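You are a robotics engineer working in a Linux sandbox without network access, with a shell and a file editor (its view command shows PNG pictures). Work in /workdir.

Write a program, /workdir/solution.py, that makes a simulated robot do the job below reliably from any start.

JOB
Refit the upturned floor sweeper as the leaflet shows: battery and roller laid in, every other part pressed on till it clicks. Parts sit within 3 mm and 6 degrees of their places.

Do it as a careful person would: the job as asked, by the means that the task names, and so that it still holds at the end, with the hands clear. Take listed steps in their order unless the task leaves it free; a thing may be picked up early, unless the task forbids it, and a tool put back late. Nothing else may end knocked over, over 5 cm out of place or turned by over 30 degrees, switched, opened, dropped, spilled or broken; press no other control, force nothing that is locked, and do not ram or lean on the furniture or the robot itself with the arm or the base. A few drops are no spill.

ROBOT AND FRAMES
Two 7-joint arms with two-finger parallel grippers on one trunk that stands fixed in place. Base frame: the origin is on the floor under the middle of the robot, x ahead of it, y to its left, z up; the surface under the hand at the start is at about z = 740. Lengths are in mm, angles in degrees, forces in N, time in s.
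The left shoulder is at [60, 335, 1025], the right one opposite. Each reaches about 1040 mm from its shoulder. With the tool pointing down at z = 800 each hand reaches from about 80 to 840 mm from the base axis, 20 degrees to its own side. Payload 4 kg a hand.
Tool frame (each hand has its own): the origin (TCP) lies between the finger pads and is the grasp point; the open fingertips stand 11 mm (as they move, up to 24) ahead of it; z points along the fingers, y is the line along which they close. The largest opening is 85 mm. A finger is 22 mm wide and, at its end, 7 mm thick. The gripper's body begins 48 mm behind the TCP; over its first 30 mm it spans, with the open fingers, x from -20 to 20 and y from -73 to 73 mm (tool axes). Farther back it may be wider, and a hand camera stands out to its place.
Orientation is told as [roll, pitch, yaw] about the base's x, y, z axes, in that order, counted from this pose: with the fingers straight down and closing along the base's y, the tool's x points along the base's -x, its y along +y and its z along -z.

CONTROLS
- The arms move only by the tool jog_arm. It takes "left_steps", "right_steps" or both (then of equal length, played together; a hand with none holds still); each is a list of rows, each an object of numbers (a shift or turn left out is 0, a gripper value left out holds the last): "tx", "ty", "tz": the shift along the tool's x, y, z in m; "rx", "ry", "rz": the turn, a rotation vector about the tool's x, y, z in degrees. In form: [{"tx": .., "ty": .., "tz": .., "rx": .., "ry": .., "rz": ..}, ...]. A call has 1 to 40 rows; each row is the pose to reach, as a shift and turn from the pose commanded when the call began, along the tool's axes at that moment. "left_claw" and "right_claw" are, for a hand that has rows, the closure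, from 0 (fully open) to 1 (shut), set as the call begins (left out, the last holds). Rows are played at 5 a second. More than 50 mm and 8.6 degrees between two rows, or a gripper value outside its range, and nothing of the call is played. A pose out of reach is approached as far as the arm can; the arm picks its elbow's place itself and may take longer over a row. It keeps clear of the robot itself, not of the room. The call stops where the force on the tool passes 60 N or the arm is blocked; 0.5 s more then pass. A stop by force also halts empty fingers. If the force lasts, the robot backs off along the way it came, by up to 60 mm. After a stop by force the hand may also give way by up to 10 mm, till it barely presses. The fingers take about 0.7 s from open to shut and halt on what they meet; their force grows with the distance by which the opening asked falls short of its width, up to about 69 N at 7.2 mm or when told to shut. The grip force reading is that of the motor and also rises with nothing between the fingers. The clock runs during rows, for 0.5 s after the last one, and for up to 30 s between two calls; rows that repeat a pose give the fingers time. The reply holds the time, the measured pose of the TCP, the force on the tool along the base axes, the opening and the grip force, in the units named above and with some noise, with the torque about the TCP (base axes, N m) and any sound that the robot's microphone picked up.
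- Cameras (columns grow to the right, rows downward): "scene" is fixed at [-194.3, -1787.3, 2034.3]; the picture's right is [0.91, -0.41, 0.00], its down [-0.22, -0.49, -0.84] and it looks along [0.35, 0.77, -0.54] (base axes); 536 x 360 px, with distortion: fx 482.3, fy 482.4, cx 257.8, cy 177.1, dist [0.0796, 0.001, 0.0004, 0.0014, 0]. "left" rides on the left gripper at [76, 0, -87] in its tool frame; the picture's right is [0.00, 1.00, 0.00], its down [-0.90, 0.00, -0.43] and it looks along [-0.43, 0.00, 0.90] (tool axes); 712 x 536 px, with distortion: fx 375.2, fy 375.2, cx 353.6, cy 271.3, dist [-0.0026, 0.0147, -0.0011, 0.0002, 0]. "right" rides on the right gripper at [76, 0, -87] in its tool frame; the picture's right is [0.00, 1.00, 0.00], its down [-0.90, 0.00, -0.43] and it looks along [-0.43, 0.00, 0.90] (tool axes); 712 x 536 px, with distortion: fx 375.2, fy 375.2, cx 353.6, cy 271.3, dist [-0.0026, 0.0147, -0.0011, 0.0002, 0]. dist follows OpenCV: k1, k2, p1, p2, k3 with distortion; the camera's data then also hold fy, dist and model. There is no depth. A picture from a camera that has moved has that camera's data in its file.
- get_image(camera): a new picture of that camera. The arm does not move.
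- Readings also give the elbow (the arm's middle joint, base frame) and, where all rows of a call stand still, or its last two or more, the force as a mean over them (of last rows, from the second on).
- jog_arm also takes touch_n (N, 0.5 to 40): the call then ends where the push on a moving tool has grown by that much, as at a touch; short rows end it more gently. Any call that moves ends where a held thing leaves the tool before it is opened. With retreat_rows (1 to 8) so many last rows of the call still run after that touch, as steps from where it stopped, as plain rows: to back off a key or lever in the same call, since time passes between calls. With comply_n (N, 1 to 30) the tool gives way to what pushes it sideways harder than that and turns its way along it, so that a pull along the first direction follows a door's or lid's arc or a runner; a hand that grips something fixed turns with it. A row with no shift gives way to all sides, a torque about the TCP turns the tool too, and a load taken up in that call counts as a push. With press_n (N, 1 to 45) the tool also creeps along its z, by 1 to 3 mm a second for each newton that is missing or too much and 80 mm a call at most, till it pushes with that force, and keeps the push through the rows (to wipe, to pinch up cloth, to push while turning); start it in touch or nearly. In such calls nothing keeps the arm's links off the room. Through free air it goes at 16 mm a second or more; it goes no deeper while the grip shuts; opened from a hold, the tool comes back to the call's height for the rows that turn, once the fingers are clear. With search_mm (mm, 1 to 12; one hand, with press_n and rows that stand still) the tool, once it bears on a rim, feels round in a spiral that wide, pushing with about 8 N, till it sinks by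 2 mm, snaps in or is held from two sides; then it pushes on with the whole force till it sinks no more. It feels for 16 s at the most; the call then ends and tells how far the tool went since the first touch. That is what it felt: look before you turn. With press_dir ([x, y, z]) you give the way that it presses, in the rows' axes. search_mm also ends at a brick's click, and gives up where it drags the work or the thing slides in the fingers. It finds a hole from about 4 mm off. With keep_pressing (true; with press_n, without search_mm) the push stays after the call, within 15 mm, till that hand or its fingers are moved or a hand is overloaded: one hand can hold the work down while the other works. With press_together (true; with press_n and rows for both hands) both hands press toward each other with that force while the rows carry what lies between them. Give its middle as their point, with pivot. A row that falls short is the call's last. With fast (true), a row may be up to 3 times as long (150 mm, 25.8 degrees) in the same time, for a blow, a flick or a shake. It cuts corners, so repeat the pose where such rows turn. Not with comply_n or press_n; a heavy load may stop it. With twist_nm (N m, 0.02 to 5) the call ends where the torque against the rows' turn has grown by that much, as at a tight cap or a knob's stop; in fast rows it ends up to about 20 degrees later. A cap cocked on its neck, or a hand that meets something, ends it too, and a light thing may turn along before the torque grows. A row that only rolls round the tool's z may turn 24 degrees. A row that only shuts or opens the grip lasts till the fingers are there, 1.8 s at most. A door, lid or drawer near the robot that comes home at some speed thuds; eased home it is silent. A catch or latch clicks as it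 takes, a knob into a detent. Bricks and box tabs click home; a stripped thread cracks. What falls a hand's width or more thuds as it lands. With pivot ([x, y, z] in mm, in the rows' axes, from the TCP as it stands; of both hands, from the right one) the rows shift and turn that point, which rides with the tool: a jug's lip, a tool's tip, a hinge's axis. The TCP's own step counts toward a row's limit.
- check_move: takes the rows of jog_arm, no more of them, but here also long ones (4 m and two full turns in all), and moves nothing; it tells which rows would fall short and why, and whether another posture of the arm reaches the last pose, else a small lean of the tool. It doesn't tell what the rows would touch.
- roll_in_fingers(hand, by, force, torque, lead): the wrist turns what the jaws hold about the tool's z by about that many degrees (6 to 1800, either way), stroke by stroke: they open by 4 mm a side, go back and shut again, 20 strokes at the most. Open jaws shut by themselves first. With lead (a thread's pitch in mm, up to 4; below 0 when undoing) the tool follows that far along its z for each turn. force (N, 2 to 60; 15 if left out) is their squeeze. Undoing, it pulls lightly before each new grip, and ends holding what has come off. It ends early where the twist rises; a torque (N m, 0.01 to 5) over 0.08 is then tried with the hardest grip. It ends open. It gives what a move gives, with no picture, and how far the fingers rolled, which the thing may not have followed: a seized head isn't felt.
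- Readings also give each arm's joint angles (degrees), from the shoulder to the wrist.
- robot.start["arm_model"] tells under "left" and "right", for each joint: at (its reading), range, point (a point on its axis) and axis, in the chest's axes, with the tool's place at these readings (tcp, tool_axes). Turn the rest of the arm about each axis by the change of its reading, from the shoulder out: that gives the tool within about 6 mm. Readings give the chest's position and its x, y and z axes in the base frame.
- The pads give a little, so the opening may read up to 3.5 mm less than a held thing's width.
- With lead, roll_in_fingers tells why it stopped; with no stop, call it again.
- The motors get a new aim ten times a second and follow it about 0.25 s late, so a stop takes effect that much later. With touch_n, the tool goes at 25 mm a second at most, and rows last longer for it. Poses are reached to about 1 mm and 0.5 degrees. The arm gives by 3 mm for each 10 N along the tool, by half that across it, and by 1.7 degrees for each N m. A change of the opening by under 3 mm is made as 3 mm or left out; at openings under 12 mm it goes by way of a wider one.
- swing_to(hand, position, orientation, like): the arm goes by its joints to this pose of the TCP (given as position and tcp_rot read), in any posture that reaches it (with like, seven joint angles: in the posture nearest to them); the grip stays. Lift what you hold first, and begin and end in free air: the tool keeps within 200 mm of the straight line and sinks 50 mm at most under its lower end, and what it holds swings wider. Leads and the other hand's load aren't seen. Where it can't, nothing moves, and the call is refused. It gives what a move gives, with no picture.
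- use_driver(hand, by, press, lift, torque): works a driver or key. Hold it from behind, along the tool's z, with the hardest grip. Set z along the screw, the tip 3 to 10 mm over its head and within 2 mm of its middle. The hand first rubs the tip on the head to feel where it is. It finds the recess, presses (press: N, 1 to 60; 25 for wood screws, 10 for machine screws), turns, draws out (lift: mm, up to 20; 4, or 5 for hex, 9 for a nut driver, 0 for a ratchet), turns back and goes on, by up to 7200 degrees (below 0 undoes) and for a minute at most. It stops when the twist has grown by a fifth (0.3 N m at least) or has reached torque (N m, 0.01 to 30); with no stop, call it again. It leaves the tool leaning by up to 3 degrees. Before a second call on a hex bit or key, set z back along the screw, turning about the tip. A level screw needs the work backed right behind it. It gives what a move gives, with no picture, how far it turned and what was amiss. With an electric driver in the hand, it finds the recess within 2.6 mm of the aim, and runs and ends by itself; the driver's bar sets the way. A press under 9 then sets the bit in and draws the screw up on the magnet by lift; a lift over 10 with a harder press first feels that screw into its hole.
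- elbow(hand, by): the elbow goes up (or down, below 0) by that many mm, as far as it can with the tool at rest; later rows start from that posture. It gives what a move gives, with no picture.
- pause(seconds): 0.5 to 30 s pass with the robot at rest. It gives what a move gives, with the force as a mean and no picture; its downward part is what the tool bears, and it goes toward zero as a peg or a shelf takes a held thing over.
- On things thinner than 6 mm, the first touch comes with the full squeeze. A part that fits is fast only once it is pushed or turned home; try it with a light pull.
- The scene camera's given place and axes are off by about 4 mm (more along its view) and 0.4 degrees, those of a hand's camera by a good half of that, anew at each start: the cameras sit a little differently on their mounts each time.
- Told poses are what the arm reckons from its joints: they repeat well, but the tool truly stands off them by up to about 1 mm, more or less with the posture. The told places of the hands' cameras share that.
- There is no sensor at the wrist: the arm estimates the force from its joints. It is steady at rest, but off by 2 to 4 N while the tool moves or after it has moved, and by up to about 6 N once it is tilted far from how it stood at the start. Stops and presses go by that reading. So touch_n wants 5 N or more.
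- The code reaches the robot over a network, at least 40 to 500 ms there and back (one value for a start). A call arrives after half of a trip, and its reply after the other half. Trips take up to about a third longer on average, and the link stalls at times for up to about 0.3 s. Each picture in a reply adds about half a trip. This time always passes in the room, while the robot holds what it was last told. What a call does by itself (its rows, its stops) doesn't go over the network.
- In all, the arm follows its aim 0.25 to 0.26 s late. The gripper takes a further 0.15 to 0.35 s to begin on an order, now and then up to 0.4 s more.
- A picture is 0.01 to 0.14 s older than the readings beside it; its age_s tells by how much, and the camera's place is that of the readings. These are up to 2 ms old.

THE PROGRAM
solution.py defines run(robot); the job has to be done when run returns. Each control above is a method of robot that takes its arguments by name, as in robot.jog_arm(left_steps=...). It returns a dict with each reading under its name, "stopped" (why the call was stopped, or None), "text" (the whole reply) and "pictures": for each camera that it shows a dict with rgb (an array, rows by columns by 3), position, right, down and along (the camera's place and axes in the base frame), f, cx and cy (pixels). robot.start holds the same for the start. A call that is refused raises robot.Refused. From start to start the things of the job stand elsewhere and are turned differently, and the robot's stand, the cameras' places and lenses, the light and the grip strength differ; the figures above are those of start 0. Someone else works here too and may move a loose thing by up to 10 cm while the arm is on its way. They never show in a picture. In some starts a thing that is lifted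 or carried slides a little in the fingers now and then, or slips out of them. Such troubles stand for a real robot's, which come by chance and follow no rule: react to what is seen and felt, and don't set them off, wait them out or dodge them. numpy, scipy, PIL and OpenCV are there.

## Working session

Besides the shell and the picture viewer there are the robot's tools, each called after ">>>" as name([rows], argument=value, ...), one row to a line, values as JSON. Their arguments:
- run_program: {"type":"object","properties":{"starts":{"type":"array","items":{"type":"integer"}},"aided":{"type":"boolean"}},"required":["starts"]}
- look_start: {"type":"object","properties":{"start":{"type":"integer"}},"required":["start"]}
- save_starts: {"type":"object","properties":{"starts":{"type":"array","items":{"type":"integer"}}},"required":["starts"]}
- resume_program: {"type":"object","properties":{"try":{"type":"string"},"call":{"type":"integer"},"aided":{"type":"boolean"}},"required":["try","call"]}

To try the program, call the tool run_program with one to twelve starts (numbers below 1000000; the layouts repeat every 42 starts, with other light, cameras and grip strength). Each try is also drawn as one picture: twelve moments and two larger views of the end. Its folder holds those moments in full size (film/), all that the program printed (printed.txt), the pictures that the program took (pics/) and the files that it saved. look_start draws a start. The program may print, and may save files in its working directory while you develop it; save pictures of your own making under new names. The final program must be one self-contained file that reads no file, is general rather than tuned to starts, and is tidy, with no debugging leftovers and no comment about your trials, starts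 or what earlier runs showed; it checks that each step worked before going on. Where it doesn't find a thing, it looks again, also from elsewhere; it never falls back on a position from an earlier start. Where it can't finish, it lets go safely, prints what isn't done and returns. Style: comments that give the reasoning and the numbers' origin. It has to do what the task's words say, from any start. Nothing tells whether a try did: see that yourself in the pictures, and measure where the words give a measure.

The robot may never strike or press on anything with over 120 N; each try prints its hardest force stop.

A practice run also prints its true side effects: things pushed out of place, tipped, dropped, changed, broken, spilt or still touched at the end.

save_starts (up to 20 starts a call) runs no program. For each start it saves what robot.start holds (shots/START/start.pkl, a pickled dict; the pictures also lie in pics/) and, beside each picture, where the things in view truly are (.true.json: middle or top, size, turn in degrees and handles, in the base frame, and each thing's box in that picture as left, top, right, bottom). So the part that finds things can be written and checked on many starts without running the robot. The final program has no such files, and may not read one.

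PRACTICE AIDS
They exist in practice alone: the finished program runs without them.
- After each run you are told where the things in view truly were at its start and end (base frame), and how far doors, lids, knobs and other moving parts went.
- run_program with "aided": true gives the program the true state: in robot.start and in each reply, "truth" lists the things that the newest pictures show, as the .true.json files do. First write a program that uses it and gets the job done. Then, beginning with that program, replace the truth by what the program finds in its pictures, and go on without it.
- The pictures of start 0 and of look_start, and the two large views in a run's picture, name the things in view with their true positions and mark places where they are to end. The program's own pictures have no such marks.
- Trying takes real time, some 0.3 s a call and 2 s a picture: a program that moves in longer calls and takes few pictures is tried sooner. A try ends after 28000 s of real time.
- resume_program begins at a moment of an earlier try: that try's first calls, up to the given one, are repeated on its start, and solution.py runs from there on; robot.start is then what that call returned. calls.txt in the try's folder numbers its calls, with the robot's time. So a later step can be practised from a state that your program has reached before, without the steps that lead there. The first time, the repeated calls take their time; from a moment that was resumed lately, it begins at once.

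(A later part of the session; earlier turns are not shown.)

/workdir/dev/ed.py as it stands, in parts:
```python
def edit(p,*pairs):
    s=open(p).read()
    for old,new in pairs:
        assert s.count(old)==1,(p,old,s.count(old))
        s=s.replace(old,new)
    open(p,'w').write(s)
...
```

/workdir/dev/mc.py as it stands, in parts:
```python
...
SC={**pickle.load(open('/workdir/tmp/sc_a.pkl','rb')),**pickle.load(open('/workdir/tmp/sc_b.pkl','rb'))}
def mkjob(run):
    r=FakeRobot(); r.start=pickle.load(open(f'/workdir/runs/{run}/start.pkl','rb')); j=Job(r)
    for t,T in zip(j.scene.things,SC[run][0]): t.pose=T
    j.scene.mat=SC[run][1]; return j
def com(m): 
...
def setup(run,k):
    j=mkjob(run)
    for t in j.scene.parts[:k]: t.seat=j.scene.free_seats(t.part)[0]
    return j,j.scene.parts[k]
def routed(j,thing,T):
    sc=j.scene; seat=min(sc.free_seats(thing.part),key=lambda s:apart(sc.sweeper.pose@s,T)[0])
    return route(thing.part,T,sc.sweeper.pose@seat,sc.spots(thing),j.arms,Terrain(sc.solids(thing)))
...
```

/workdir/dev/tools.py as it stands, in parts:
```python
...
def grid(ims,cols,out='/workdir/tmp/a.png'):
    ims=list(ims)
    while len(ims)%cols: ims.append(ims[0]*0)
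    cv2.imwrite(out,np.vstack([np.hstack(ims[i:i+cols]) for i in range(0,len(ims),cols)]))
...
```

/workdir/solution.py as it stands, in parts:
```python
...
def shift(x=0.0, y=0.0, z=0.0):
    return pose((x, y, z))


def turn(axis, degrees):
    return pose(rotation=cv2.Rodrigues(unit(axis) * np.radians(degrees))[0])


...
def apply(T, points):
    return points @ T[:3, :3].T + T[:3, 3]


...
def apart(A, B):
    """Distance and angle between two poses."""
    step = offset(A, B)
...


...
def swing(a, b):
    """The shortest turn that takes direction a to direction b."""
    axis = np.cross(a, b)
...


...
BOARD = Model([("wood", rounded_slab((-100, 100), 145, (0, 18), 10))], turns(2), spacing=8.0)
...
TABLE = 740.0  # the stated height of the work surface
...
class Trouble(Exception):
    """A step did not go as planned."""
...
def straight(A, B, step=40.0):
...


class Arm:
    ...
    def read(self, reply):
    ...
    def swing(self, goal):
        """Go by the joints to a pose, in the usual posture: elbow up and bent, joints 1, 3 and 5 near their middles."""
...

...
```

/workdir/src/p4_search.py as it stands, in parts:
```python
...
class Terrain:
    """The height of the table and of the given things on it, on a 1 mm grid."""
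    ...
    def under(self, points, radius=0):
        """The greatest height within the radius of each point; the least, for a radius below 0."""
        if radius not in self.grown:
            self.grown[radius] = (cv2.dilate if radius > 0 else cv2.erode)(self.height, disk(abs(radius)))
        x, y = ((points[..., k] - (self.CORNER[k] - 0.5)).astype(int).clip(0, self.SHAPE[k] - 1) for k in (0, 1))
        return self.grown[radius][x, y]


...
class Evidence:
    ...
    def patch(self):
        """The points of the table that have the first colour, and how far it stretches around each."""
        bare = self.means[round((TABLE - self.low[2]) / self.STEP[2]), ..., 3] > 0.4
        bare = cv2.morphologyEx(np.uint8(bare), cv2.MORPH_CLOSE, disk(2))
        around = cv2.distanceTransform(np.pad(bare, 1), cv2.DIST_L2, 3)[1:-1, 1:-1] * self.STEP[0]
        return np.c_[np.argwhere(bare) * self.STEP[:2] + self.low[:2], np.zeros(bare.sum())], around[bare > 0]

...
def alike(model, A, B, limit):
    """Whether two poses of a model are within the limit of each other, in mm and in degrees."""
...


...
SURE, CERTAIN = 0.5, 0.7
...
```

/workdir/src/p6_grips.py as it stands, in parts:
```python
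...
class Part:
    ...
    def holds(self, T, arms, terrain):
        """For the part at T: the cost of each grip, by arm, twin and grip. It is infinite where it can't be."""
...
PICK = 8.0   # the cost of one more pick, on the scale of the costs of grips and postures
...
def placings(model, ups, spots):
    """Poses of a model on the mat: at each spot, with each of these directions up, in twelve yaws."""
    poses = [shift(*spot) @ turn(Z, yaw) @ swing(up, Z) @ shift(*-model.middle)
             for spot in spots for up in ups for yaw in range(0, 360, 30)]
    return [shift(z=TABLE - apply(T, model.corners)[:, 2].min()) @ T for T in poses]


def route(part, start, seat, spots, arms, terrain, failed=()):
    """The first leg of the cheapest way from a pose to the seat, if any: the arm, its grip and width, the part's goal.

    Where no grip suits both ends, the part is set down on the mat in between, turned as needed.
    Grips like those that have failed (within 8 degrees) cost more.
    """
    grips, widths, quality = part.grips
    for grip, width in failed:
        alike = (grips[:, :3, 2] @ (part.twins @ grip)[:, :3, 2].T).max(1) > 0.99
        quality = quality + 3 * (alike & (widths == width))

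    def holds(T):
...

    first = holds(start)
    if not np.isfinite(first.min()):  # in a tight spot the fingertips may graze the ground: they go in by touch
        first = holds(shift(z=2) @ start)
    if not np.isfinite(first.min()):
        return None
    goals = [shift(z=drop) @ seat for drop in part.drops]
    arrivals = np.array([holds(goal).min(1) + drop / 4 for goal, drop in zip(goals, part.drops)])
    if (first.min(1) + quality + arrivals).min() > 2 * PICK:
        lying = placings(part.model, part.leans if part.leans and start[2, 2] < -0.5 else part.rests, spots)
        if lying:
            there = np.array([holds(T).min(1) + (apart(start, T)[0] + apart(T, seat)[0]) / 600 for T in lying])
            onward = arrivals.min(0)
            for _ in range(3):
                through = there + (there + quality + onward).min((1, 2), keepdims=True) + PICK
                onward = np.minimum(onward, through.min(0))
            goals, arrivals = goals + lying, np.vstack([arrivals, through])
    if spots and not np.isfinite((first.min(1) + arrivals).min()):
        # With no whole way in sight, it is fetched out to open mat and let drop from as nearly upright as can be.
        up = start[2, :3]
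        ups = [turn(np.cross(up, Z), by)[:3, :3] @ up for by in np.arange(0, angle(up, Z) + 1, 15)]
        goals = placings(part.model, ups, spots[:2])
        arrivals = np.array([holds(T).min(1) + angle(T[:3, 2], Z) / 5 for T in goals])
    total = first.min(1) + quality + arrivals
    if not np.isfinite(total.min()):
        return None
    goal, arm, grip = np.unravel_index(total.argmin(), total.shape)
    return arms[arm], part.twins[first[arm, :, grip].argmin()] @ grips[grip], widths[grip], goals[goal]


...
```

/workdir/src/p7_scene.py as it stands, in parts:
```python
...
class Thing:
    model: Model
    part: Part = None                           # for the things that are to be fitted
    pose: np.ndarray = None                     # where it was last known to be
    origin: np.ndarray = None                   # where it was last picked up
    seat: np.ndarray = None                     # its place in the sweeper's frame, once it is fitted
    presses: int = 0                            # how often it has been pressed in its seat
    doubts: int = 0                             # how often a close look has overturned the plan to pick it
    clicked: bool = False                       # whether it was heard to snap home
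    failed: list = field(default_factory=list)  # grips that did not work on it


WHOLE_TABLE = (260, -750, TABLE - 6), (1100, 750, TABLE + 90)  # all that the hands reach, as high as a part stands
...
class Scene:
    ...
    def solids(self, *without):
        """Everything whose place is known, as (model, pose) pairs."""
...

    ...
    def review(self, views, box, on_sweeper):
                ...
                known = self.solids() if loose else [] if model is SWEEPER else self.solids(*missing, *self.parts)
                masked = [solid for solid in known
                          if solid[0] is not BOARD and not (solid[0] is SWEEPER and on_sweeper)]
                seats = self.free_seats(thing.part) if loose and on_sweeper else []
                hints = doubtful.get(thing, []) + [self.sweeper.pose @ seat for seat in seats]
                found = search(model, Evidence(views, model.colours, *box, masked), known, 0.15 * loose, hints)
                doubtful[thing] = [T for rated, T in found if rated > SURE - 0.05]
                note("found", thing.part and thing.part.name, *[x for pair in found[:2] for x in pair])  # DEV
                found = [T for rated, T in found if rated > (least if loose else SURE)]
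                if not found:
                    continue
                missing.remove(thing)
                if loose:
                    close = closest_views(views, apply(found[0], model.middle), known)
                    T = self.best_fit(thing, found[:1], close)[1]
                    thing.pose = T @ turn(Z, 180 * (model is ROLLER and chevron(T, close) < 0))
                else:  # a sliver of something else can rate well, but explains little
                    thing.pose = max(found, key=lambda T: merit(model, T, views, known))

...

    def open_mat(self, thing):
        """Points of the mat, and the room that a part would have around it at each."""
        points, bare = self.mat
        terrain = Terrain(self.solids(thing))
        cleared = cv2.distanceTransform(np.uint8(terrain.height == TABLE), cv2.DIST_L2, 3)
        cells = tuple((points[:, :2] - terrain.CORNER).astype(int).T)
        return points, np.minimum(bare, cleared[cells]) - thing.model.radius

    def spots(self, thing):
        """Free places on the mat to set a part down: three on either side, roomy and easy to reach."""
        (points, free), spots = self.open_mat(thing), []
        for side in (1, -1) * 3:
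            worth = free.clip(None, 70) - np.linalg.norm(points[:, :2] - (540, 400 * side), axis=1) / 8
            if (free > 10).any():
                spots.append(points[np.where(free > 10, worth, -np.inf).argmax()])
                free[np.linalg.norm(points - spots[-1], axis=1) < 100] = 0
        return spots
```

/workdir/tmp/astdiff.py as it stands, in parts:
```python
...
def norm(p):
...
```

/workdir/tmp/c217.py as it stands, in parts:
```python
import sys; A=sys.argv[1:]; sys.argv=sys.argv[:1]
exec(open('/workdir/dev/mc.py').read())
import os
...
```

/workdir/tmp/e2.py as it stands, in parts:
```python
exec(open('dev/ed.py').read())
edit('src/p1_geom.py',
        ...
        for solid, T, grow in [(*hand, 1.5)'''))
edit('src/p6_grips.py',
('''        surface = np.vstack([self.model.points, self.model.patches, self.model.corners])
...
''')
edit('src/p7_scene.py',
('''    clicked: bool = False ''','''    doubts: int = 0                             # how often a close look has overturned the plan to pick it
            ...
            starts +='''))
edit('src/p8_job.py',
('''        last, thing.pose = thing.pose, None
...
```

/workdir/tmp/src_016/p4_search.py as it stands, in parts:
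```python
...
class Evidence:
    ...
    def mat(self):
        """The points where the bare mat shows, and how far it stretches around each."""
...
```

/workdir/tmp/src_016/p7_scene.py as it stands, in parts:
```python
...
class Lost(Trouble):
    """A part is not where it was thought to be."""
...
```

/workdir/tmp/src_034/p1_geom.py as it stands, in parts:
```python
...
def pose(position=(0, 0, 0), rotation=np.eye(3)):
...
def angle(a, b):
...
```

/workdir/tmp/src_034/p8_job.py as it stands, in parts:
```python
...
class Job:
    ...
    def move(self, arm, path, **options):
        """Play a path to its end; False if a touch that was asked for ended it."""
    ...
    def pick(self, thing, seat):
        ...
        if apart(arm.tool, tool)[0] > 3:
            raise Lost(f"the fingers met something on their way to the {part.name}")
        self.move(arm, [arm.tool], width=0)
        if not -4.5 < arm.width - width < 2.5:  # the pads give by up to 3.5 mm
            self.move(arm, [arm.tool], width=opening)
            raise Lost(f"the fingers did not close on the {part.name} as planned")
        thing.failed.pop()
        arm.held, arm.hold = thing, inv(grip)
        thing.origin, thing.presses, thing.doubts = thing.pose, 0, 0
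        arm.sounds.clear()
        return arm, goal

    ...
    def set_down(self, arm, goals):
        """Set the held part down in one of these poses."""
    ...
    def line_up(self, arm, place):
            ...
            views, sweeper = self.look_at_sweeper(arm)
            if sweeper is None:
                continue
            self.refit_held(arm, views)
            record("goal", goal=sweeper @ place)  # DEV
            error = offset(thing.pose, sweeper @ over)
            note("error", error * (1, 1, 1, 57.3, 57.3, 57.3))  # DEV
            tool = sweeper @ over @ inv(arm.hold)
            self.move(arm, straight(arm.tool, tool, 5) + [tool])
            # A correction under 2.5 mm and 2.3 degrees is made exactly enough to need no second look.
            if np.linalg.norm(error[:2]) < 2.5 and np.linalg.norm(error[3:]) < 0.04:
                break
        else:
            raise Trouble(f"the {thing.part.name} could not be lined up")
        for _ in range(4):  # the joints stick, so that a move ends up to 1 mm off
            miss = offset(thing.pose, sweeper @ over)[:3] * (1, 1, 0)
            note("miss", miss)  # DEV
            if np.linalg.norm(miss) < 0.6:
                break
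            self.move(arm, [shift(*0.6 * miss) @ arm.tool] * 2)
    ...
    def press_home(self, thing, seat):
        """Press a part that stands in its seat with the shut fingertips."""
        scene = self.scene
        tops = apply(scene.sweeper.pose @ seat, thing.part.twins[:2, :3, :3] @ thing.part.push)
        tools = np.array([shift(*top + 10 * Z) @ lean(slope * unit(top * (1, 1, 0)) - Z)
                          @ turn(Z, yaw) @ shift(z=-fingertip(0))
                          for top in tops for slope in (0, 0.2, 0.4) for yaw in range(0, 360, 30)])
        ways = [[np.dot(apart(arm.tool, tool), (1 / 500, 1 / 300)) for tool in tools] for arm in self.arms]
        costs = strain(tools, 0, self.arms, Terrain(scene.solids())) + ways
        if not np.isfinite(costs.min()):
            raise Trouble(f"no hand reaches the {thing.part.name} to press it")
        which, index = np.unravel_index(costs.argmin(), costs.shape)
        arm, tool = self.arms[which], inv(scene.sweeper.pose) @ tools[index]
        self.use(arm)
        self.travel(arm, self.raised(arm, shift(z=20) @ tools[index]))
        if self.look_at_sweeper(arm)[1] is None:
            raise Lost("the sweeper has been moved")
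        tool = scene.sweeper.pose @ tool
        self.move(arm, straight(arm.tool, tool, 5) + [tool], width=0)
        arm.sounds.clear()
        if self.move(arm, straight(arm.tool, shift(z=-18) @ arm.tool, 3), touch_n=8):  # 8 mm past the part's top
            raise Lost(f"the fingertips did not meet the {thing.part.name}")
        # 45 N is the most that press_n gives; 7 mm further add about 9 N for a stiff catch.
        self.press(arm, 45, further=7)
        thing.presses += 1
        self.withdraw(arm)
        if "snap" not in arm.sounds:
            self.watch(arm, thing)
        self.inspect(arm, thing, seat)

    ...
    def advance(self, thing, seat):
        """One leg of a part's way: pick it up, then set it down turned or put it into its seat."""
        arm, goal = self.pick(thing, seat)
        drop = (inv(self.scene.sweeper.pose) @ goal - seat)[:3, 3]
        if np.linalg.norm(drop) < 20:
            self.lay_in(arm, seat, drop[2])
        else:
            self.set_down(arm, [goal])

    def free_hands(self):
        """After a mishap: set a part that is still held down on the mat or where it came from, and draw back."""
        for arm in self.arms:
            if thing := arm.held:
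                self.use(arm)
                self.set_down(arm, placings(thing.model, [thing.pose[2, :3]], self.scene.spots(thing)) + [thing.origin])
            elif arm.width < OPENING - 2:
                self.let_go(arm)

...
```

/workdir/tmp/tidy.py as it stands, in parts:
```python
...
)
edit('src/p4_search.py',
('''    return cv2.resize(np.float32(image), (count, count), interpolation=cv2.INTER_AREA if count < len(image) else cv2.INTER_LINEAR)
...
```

```bash
cd /workdir && python - <<'E'
exec(open('dev/ed.py').read())
s=open('src/p7_scene.py').read()
i=s.index("    def open_mat(self, thing):")
s=s[:i]+'''    def spots(self, thing):
        """Free places to set a part down, roomy and easy to reach: one on each board, and six on the mat."""
        terrain, spots = Terrain(self.solids(thing)), []
        top = BOARD.patches[BOARD.patch_normals[:, 2] > 0.9]
        boards = [(apply(T, top), np.inf, [np.sign(T[1, 3])]) for model, T in self.solids() if model is BOARD]
        for points, bare, sides in boards + [(*self.mat, (1, -1) * 3)]:
            free = np.minimum(bare, terrain.level_around(points)) - thing.model.radius
            for side in sides:
                worth = free.clip(None, 70) - np.linalg.norm(points[:, :2] - (540, 400 * side), axis=1) / 8
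                if (free > 10).any():
                    spots.append(points[np.where(free > 10, worth, -np.inf).argmax()])
                    free[np.linalg.norm(points - spots[-1], axis=1) < 100] = 0
        return spots
'''
open('src/p7_scene.py','w').write(s)
edit('src/p7_scene.py',
("""    failed: list = field(default_factory=list)  # grips that did not work on it
""","""    failed: list = field(default_factory=list)  # grips that did not work on it
    absent: list = field(default_factory=list)  # poses where it seemed to be, but the fingertips met nothing
"""),
("""                found = [T for rated, T in found if rated > (least if loose else SURE)]
""","""                found = [T for rated, T in found if rated > (least if loose else SURE)
                         and not any(alike(model, T, other, 10) for other in thing.absent)]
"""))
edit('src/p4_search.py',
("""        x, y = ((points[..., k] - (self.CORNER[k] - 0.5)).astype(int).clip(0, self.SHAPE[k] - 1) for k in (0, 1))
        return self.grown[radius][x, y]
""","""        return self.grown[radius][self.cells(points)]

    def room_around(self, points, ground):
        \"\"\"How far each point is from the edge of the ground, which is a mask of the grid.\"\"\"
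        return cv2.distanceTransform(np.uint8(ground), cv2.DIST_L2, 3)[self.cells(points)]

    def cells(self, points):
        return tuple((points[..., k] - (self.CORNER[k] - 0.5)).astype(int).clip(0, self.SHAPE[k] - 1) for k in (0, 1))
"""),
("np.zeros(bare.sum())], around[bare > 0]","np.full(bare.sum(), TABLE)], around[bare > 0]"))
edit('src/p7_scene.py',
("""        boards = [(apply(T, top), np.inf, [np.sign(T[1, 3])]) for model, T in self.solids() if model is BOARD]
        for points, bare, sides in boards + [(*self.mat, (1, -1) * 3)]:
            free = np.minimum(bare, terrain.level_around(points)) - thing.model.radius
""","""        boards = [(apply(T, top), np.inf, [np.sign(T[1, 3])]) for model, T in self.solids() if model is BOARD]
        for points, bare, sides in boards + [(*self.mat, (1, -1) * 3)] * (len(self.mat[0]) > 0):
            level = abs(terrain.height - points[0, 2]) < 1
            free = np.minimum(bare, terrain.room_around(points, level)) - thing.model.radius
"""))
edit('src/p6_grips.py',
('''    """Poses of a model on the mat: at each spot, with each of these directions up, in twelve yaws."""
    poses = [shift(*spot) @ turn(Z, yaw) @ swing(up, Z) @ shift(*-model.middle)
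             for spot in spots for up in ups for yaw in range(0, 360, 30)]
    return [shift(z=TABLE - apply(T, model.corners)[:, 2].min()) @ T for T in poses]
''','''    """Poses of a model standing on each spot, with each of these directions up, in twelve yaws."""
    poses = [turn(Z, yaw) @ swing(up, Z) @ shift(*-model.middle) for up in ups for yaw in range(0, 360, 30)]
    return [shift(*spot - apply(T, model.corners)[:, 2].min() * Z) @ T for spot in spots for T in poses]
'''),
("the part is set down on the mat in between","the part is set down in between"),
("""            there = np.array([holds(T).min(1) + (apart(start, T)[0] + apart(T, seat)[0]) / 600 for T in lying])
""","""            # The mat is preferred to a board, which has holes and can slide.
            there = np.array([holds(T).min(1) + (apart(start, T)[0] + apart(T, seat)[0]) / 600
                              + 3 * (terrain.under(T[:3, 3]) > TABLE) for T in lying])
"""),
("it is fetched out to open mat and let drop","it is fetched out into the open and let drop"),
("ups, spots[:2])","ups, spots[:4])"))
edit('src/p8_job.py',
("""        thing.origin, thing.presses, thing.doubts = thing.pose, 0, 0
""","""        thing.origin, thing.presses, thing.doubts, thing.absent = thing.pose, 0, 0, []
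"""),
("""            raise Lost(f"the fingertips did not meet""","""            thing.absent.append(thing.pose)  # an empty well can look much like its part
            raise Lost(f"the fingertips did not meet"""),
("""            self.move(arm, straight(arm.tool, tool, 5) + [tool])
            # A correction under""","""            self.move(arm, straight(arm.tool, tool, 5) + [tool])
            if np.linalg.norm(arm.force) > 15:  # in free air the reading is off by 6 N at most, plus the part's weight
                raise Trouble(f"the hand met something while lining up the {thing.part.name}")
            # A correction under"""),
("set a part that is still held down on the mat or where it came from","set a part that is still held down at a free spot or where it came from"))
edit('dev/mc.py',("j.scene.mat=SC[run][1]; return j","j.scene.mat=SC[run][1]; j.scene.mat[0][:,2]=TABLE; return j"))
E
dev/build.sh final; awk 'length>120' solution.py; dev/build.sh; OMP_NUM_THREADS=1 python tmp/c217.py; sed -n '/^def slides/,/^def best_push/p' src/p6_grips.py
cat runs/03[124]_*/log.txt | grep -A1 "^# error" | grep -oE "F=\[[^]]*\]" | tr -d 'F=[],' | awk '{f=sqrt($1*$1+$2*$2+$3*$3); if(f>m)m=f; n++; if(f>8)k++} END{print n,m,k}'
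```

```text
2057 solution.py
2117 solution.py
[-90.  88.   0.] [[595.0, -322.0], [604.0, 274.0], [881.0, 432.0], [884.0, -462.0], [533.0, 474.0], [905.0, -342.0], [638.0, 471.0], [707.0, -516.0]]
 | r w25.4 -> [ 595. -322.  770.] tilt180 up[ 0.  0. -1.] | r w25.4 -> [ 883. -461.  754.] tilt90 up[0. 1. 0.] | r w25.4 -> [ 883. -463.  751.] tilt60 up[0.  0.9 0.5] | r w25.4 -> [ 706. -515.  749.] tilt43 up[0.  0.7 0.7]
 | r w25.4 -> [ 596. -323.  785.] tilt119 up[ 0.  -0.9 -0.5] | r w12.0 -> [ 707. -517.  749.] tilt43 up[0.  0.7 0.7] | r w25.4 -> [ 696. -126.  810.] tilt0 up[0. 0. 1.]
 | r w25.4 -> [ 706. -515.  749.] tilt43 up[0.  0.7 0.7] | r w25.4 -> [ 696. -126.  810.] tilt0 up[0. 0. 1.]
 | r w25.4 -> [ 706. -515.  749.] tilt43 up[0.  0.7 0.7] | r w25.4 -> [ 696. -126.  810.] tilt0 up[0. 0. 1.]
def slides(part, T, terrain, mat, arms):
    """Straight slides of the part at T that meet nothing and end on the table: (worth, direction, length).

    A slide is worth more the more grips and room it opens up, for a pushed part also turns and strays.
    """
    body, middle = apply(T, part.model.surface), apply(T, part.model.middle)
    foot = body[:, 2].min()
    around = cv2.distanceTransform(np.uint8(terrain.height < foot + 3), cv2.DIST_L2, 3)
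    for bearing in range(0, 360, 15):
        way = turn(Z, bearing)[:3, 0]
        for length in range(10, 151, 10):
            moved, end = body + length * way, middle + length * way
            ground = terrain.under(end, -10)
            if (terrain.under(moved, -2) - moved[:, 2]).max() > 2 or ground < foot - 20:  # a board is 18 high
                break
            if length in (20, 40, 70, 110, 150) and (ground > TABLE or abs(mat - end)[:, :2].max(1).min() < 3):
                grips = np.isfinite(part.holds(shift(*length * way) @ T, arms, terrain)).sum()
                before, after = (min(around[tuple((p[:2] - terrain.CORNER).astype(int))], 100) for p in (middle, end))
                if grips or after > before + 10:
                    yield 3 * np.log1p(grips) + 10 * (grips > 0) + after / 10 - length / 50, way, length


def best_push(part, T, others, mat, arms):
402 7.36885 
```

```bash
cd /workdir && python - <<'E'
exec(open('dev/ed.py').read())
edit('src/p6_grips.py',
("""    if (first.min(1) + quality + arrivals).min() > 2 * PICK:
        lying = placings(part.model, part.leans if part.leans and start[2, 2] < -0.5 else part.rests, spots)
""","""    above = [spot + 12 * Z for spot in spots]  # a part that is to tip over anyway needn't touch down
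    if (first.min(1) + quality + arrivals).min() > 2 * PICK:
        overturned = part.leans and start[2, 2] < -0.5
        lying = placings(part.model, part.leans, above) if overturned else placings(part.model, part.rests, spots)
"""),
("ups, spots[:4])","ups, above[:4])"),
("""    around = cv2.distanceTransform(np.uint8(terrain.height < foot + 3), cv2.DIST_L2, 3)
""",""),
("""before, after = (min(around[tuple((p[:2] - terrain.CORNER).astype(int))], 100) for p in (middle, end))""",
"""before, after = terrain.room_around(np.array([middle, end]), terrain.height < foot + 3).clip(0, 100)"""))
edit('src/p8_job.py',
("""            self.set_down(arm, [goal])

""","""            self.set_down(arm, [goal])
            if all(angle(goal[2, :3], up) > 1 for up in thing.part.rests):
                raise Lost(f"the {thing.part.name} has been let tip over")

"""))
E
OMP_NUM_THREADS=1 python tmp/c217.py
cat > tmp/cback.py <<'E'
import sys; A=sys.argv[1:]; sys.argv=sys.argv[:1]
exec(open('/workdir/dev/mc.py').read())
rng=np.random.default_rng(1)
for k in map(int,A):
    out=[]
    for run in list(SC)[:10]:
        j,thing=setup(run,k); m=thing.model; side=np.sign(thing.pose[1,3]-j.scene.sweeper.pose[1,3])
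        sp=[s for s in j.scene.spots(thing) if s[1]*side>0]
        T=placings(m,[-Z],[sp[rng.integers(len(sp))]])[rng.integers(12)]; thing.pose=T; t0=time.time()
        leg=routed(j,thing,T)
        out.append('NONE' if not leg else f"w{leg[2]:.0f}>{angle(leg[3][:3,2],Z):.0f}{'b' if Terrain(j.scene.solids(thing)).under(leg[3][:3,3])>TABLE else ''}({time.time()-t0:.0f}s)")
    print(thing.part.name,*out,flush=True)
E
OMP_NUM_THREADS=1 timeout 500 python tmp/cback.py 8 1 & OMP_NUM_THREADS=1 timeout 500 python tmp/cback.py 6 3; wait
```

```text
[-90.  88.   0.] [[595.0, -322.0], [604.0, 274.0], [881.0, 432.0], [884.0, -462.0], [533.0, 474.0], [905.0, -342.0], [638.0, 471.0], [707.0, -516.0]]
 | r w25.4 -> [ 707. -516.  764.] tilt180 up[ 0.  0. -1.] | r w25.4 -> [ 706. -517.  764.] tilt70 up[0.  0.9 0.3] | r w25.4 -> [ 696. -126.  810.] tilt0 up[0. 0. 1.]
 | r w25.4 -> [ 707. -516.  764.] tilt180 up[ 0.  0. -1.] | r w25.4 -> [ 706. -517.  764.] tilt70 up[0.  0.9 0.3] | r w25.4 -> [ 696. -126.  810.] tilt0 up[0. 0. 1.]
 | r w25.4 -> [ 706. -515.  749.] tilt43 up[0.  0.7 0.7] | r w25.4 -> [ 696. -126.  810.] tilt0 up[0. 0. 1.]
 | r w25.4 -> [ 706. -515.  749.] tilt43 up[0.  0.7 0.7] | r w25.4 -> [ 696. -126.  810.] tilt0 up[0. 0. 1.]
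side brush w25>180(7s) w25>180(6s) w25>70(6s) w25>180(5s) w25>70(6s) w25>180(6s) w25>70(7s) w25>70(6s) w25>70(7s) w25>180(7s)
battery cover NONE w50>180(6s) NONE NONE w50>70(7s) w50>180(6s) w50>180(8s) w50>70(6s) w50>70(5s) NONE
ball castor w34>90(35s) w34>90(36s) w34>90(38s) w34>90(39s) w34>90(38s) w34>90(35s) w34>90(35s) w34>90(38s) w34>90(36s) w34>90(38s)
roller guard w57>60(11s) w57>180(7s) w14>180(7s) w10>180(10s) w14>180(5s) w57>70(8s) w57>60(6s) w14>180(4s) w57>70(10s) w10>180(8s)
```

```bash
cd /workdir && ls && cat dev/build.sh && wc -l src/*.py && ls tries 2>/dev/null | tail -5
```

```text
dev
pics
runs
shots
solution.py
src
start0
tmp
#!/bin/bash
# dev build: with logging; "final": without
cd /workdir
if [ "$1" = final ]; then cat src/p*.py | grep -v '# DEV$' > solution.py; else cat src/p*.py dev/log.py $1 > solution.py; fi
python -m pyflakes solution.py 2>/dev/null; python -c "compile(open('solution.py').read(),'s','exec')"; wc -l solution.py
    22 src/p0_head.py
   188 src/p1_geom.py
   129 src/p2_models.py
   251 src/p3_vision.py
   323 src/p4_search.py
   158 src/p5_arm.py
   282 src/p6_grips.py
   197 src/p7_scene.py
   529 src/p8_job.py
  2079 total
```

```bash
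cd /workdir && cat src/p0*.py src/p7*.py
```

```text
"""Refit the upturned floor sweeper in the leaflet's order: battery, cover, roller, guard, drives, castor, brushes.

The hand cameras survey the table, and each thing is found by fitting a measured model to the
edges in their pictures. A part is measured again close up, picked (and set down turned, if no
grip suits both ends of its way), lined up over its seat while the other hand's camera watches,
and lowered in by touch. All but the battery and the roller are then pressed with the fingertips
till they are heard to click. Each step is checked: a part that has been moved, has slipped or
sits askew is looked for again and started over.

Lengths are in mm and angles in degrees; poses are 4 x 4 matrices, in the base frame unless told otherwise.
"""
import functools
import itertools
import re
from contextlib import suppress
from dataclasses import dataclass, field

import cv2
import numpy as np
from scipy.linalg import block_diag
from scipy.spatial import ConvexHull
from scipy.spatial.transform import Rotation


# ----------------------------------------------------------------------------
# What is known of the things on the table.
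# ----------------------------------------------------------------------------
@dataclass(eq=False)
class Thing:
    model: Model
    part: Part = None                           # for the things that are to be fitted
    pose: np.ndarray = None                     # where it was last known to be
    origin: np.ndarray = None                   # where it was last picked up
    seat: np.ndarray = None                     # its place in the sweeper's frame, once it is fitted
    presses: int = 0                            # how often it has been pressed in its seat
    doubts: int = 0                             # how often a close look has overturned the plan to pick it
    clicked: bool = False                       # whether it was heard to snap home
    failed: list = field(default_factory=list)  # grips that did not work on it
    absent: list = field(default_factory=list)  # poses where it seemed to be, but the fingertips met nothing


WHOLE_TABLE = (260, -750, TABLE - 6), (1100, 750, TABLE + 90)  # all that the hands reach, as high as a part stands
WIDE = (14, 11) + ROUGH  # search reaches for close pictures, where a millimetre is about 3 px


def chevron(T, views):
    """Which way the V of the roller's blades points: above 0 if, on top, it is toward the roller's +y."""
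    total = 0.0
    for view in views:
        points = ROLLER.patches[abs(ROLLER.patches[:, 0]) < 62]
        facing = (unit(points * (0, 1, 1)) * unit(apply(inv(T), view.frame[:3, 3]) - points)).sum(1) > 0.55
        points = points[facing & view.sees(apply(T, points))]
        if len(points):
            along, around = (sum(k * sample(view.rgb, view.pixels(apply(T, points + k * step))).sum(1) for k in (1, -1))
                             for step in (X, unit(np.cross(points, X))))
            total += np.sign(points[:, 0]) @ (along * around)
    return total


class Scene:
    def __init__(self):
        self.sweeper = Thing(SWEEPER)
        self.parts = [Thing(part.model, part) for part in PARTS for _ in part.seats]
        self.things = [self.sweeper, Thing(BOARD), Thing(BOARD), Thing(LEAFLET)] + self.parts
        self.mat = None

    def solids(self, *without):
        """Everything whose place is known, as (model, pose) pairs."""
        return [(thing.model, thing.pose if thing.seat is None else self.sweeper.pose @ thing.seat)
                for thing in self.things if thing not in without and thing.pose is not None]

    def free_seats(self, part):
        return [seat for seat in part.seats if not any(seat is thing.seat for thing in self.parts)]

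    def calibrate(self, views):
        """Find the sweeper, and take each camera's errors and colour cast from it. True if that worked.

        The two arms' reckonings differ by up to 3 mm, so each camera measures it alone, and they meet halfway.
        """
        cameras = {view.camera: [other for other in views if other.camera is view.camera] for view in views}
        for camera, own in cameras.items():
            camera.balance(own)
        evidence = Evidence(views, SWEEPER.colours, *WHOLE_TABLE)
        # The search is random, and can mistake a round thing's yaw. Then only the rim fits, half of all edges.
        for _, guess in (found for _ in range(4) for found in search(SWEEPER, evidence, [], 0)[:1]):
            poses = [levelled(SWEEPER, calibrate(SWEEPER, guess, own, stiffness(30, 30, 0.5, 0.2, 0.2, 10)))
                     for own in cameras.values()]
            if np.mean([edge_support(SWEEPER, T, own)[0] for T, own in zip(poses, cameras.values())]) > 0.6:
                break
        else:
            return False
        T = nudged(poses[0], offset(*poses) / 2)
        for (camera, own), seen in zip(cameras.items(), poses):
            camera.accord = T @ inv(seen) @ camera.accord
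            for view in own:
                view.move(T @ inv(seen))
            camera.balance(own, apply(T, SWEEPER.patches[SWEEPER.patch_normals[:, 2] > 0.9]))
        self.sweeper.pose, self.mat = T, Evidence(views, ["mat"], *WHOLE_TABLE, [(SWEEPER, T)]).patch()
        return True

    def best_fit(self, thing, poses, views, close=False):
        """A thing's best pose near the given ones and their lookalikes, and its rating."""
        model, known = thing.model, self.solids(thing)
        # A thing at rest is seldom much higher or lower than thought, in its middle or at its rim.
        height = 0.05 if thing.clicked else 1.0
        prior = stiffness(5, 5, height, *[80 * height / model.radius] * 2, 5)
        starts = list(poses)
        if thing.part and not thing.clicked and thing.doubts < 2:  # single pictures can contradict each other for ever
            starts += [other for T in poses for other in thing.part.lookalikes(T)]
        if close:  # in a close picture, a fit only finds edges within about 4 mm
            steps = [np.r_[5 * side, 0, 0, 0] for side in (X, -X, Y, -Y)]
            steps += [np.r_[0, 0, 0, 0.12 * k * Z] for k in (-2, -1, 1, 2)]
            starts += [nudged(T, step) for T in poses for step in steps]
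        fits = [fit(model, T, views, prior, reaches=WIDE if close else ROUGH, blockers=known) for T in starts]
        T = max(fits + poses[:1] * (not close), key=lambda T: merit(model, T, views, known))
        return rating(model, T, views, known), T if thing.part else levelled(model, T)

    def confirmed(self, thing, views):
        """Whether a thing is still in its place, as far as the pictures show that place."""
        model = thing.model
        middle = apply(thing.pose, model.middle * (model is not SWEEPER))
        views = [view for view in closest_views(views, middle, self.solids(thing))
                 if np.linalg.norm(view.frame[:3, 3] - middle) < 420]  # farther off, a pixel spans over 1.1 mm
        if len(views) < 2:
            return True
        rated, T = self.best_fit(thing, [thing.pose], views)
        if rated > SURE:
            thing.pose = T
        return rated > SURE

    def review(self, views, box, on_sweeper):
        """Search a box for all that is missing or has moved, on top of the sweeper too if so told.

        Grey parts and doubtful finds come last, when the rest is known and no longer distracts.
        """
        missing = [thing for model in (SWEEPER, BOARD, LEAFLET, GUARD, ROLLER, BRUSH, BATTERY, DRIVE, COVER, CASTOR)
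                   for thing in self.things if thing.model is model and thing.seat is None
                   and (thing.pose is None or not self.confirmed(thing, views))]
        for thing in missing:
            if thing.part:
                thing.pose = None
        doubtful = {}
        for least in SURE + 0.12, SURE:
            for thing in list(missing):
                model, loose = thing.model, thing.part is not None
                known = self.solids() if loose else [] if model is SWEEPER else self.solids(*missing, *self.parts)
                masked = [solid for solid in known
                          if solid[0] is not BOARD and not (solid[0] is SWEEPER and on_sweeper)]
                seats = self.free_seats(thing.part) if loose and on_sweeper else []
                hints = doubtful.get(thing, []) + [self.sweeper.pose @ seat for seat in seats]
                found = search(model, Evidence(views, model.colours, *box, masked), known, 0.15 * loose, hints)
                doubtful[thing] = [T for rated, T in found if rated > SURE - 0.05]
                note("found", thing.part and thing.part.name, *[x for pair in found[:2] for x in pair])  # DEV
                found = [T for rated, T in found if rated > (least if loose else SURE)
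                         and not any(alike(model, T, other, 10) for other in thing.absent)]
                if not found:
                    continue
                missing.remove(thing)
                if loose:
                    close = closest_views(views, apply(found[0], model.middle), known)
                    T = self.best_fit(thing, found[:1], close)[1]
                    thing.pose = T @ turn(Z, 180 * (model is ROLLER and chevron(T, close) < 0))
                else:  # a sliver of something else can rate well, but explains little
                    thing.pose = max(found, key=lambda T: merit(model, T, views, known))

    def refit(self, thing, views, guesses):
        """Measure a part in close pictures. True if it lies so near the first guess that a planned grip still fits."""
        before = guesses[0]
        rated, T = self.best_fit(thing, guesses, views, close=True)
        note("refit", thing.part.name, rated, T, apart(before, T))  # DEV
        if rated < SURE - 0.05:
            raise Lost(f"the {thing.part.name} is not where it was")
        thing.pose = nearest_twin(thing.model, T, before)
        return np.all(np.less(apart(before, thing.pose), (12, 12)))

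    def sweeper_in(self, view):
        """How well a close picture bears out the sweeper within about 8 mm of its last place, and its pose there."""
        blockers, fits = self.solids(self.sweeper), []
        for x, y, yaw in (0, 0, 0), (5, 0, 0), (-5, 0, 0), (0, 5, 0), (0, -5, 0), (0, 0, 2), (0, 0, -2):
            start = self.sweeper.pose @ shift(x, y) @ turn(Z, yaw)
            T = fit(SWEEPER, start, [view], stiffness(10, 10, 1.5, 0.5, 0.5, 5), reaches=WIDE, blockers=blockers)
            fits.append((edge_support(SWEEPER, T, [view], blockers)[0], T))
            if fits[-1][0] > CERTAIN:
                break
        return max(fits, key=lambda pair: pair[0])

    def refit_sweeper(self, views):
        """The sweeper's pose as the first picture has it, the arm's own small errors included; None if it has moved.

        The other picture is shifted to agree, so that the two measure a part against the sweeper.
        """
        poses = []
        for view in list(views):
            support, T = self.sweeper_in(view)
            note("sweeper", support, T, apart(self.sweeper.pose, T))  # DEV
            if support > SURE:
                poses.append(T)
                view.move(poses[0] @ inv(T))
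                self.sweeper.pose = levelled(SWEEPER, poses[0])
            elif poses:
                views.remove(view)
            else:
                return None
        return poses[0]

    def spots(self, thing):
        """Free places to set a part down, roomy and easy to reach: one on each board, and six on the mat."""
        terrain, spots = Terrain(self.solids(thing)), []
        top = BOARD.patches[BOARD.patch_normals[:, 2] > 0.9]
        boards = [(apply(T, top), np.inf, [np.sign(T[1, 3])]) for model, T in self.solids() if model is BOARD]
        for points, bare, sides in boards + [(*self.mat, (1, -1) * 3)] * (len(self.mat[0]) > 0):
            level = abs(terrain.height - points[0, 2]) < 1
            free = np.minimum(bare, terrain.room_around(points, level)) - thing.model.radius
            for side in sides:
                worth = free.clip(None, 70) - np.linalg.norm(points[:, :2] - (540, 400 * side), axis=1) / 8
                if (free > 10).any():
                    spots.append(points[np.where(free > 10, worth, -np.inf).argmax()])
                    free[np.linalg.norm(points - spots[-1], axis=1) < 100] = 0
        return spots
```

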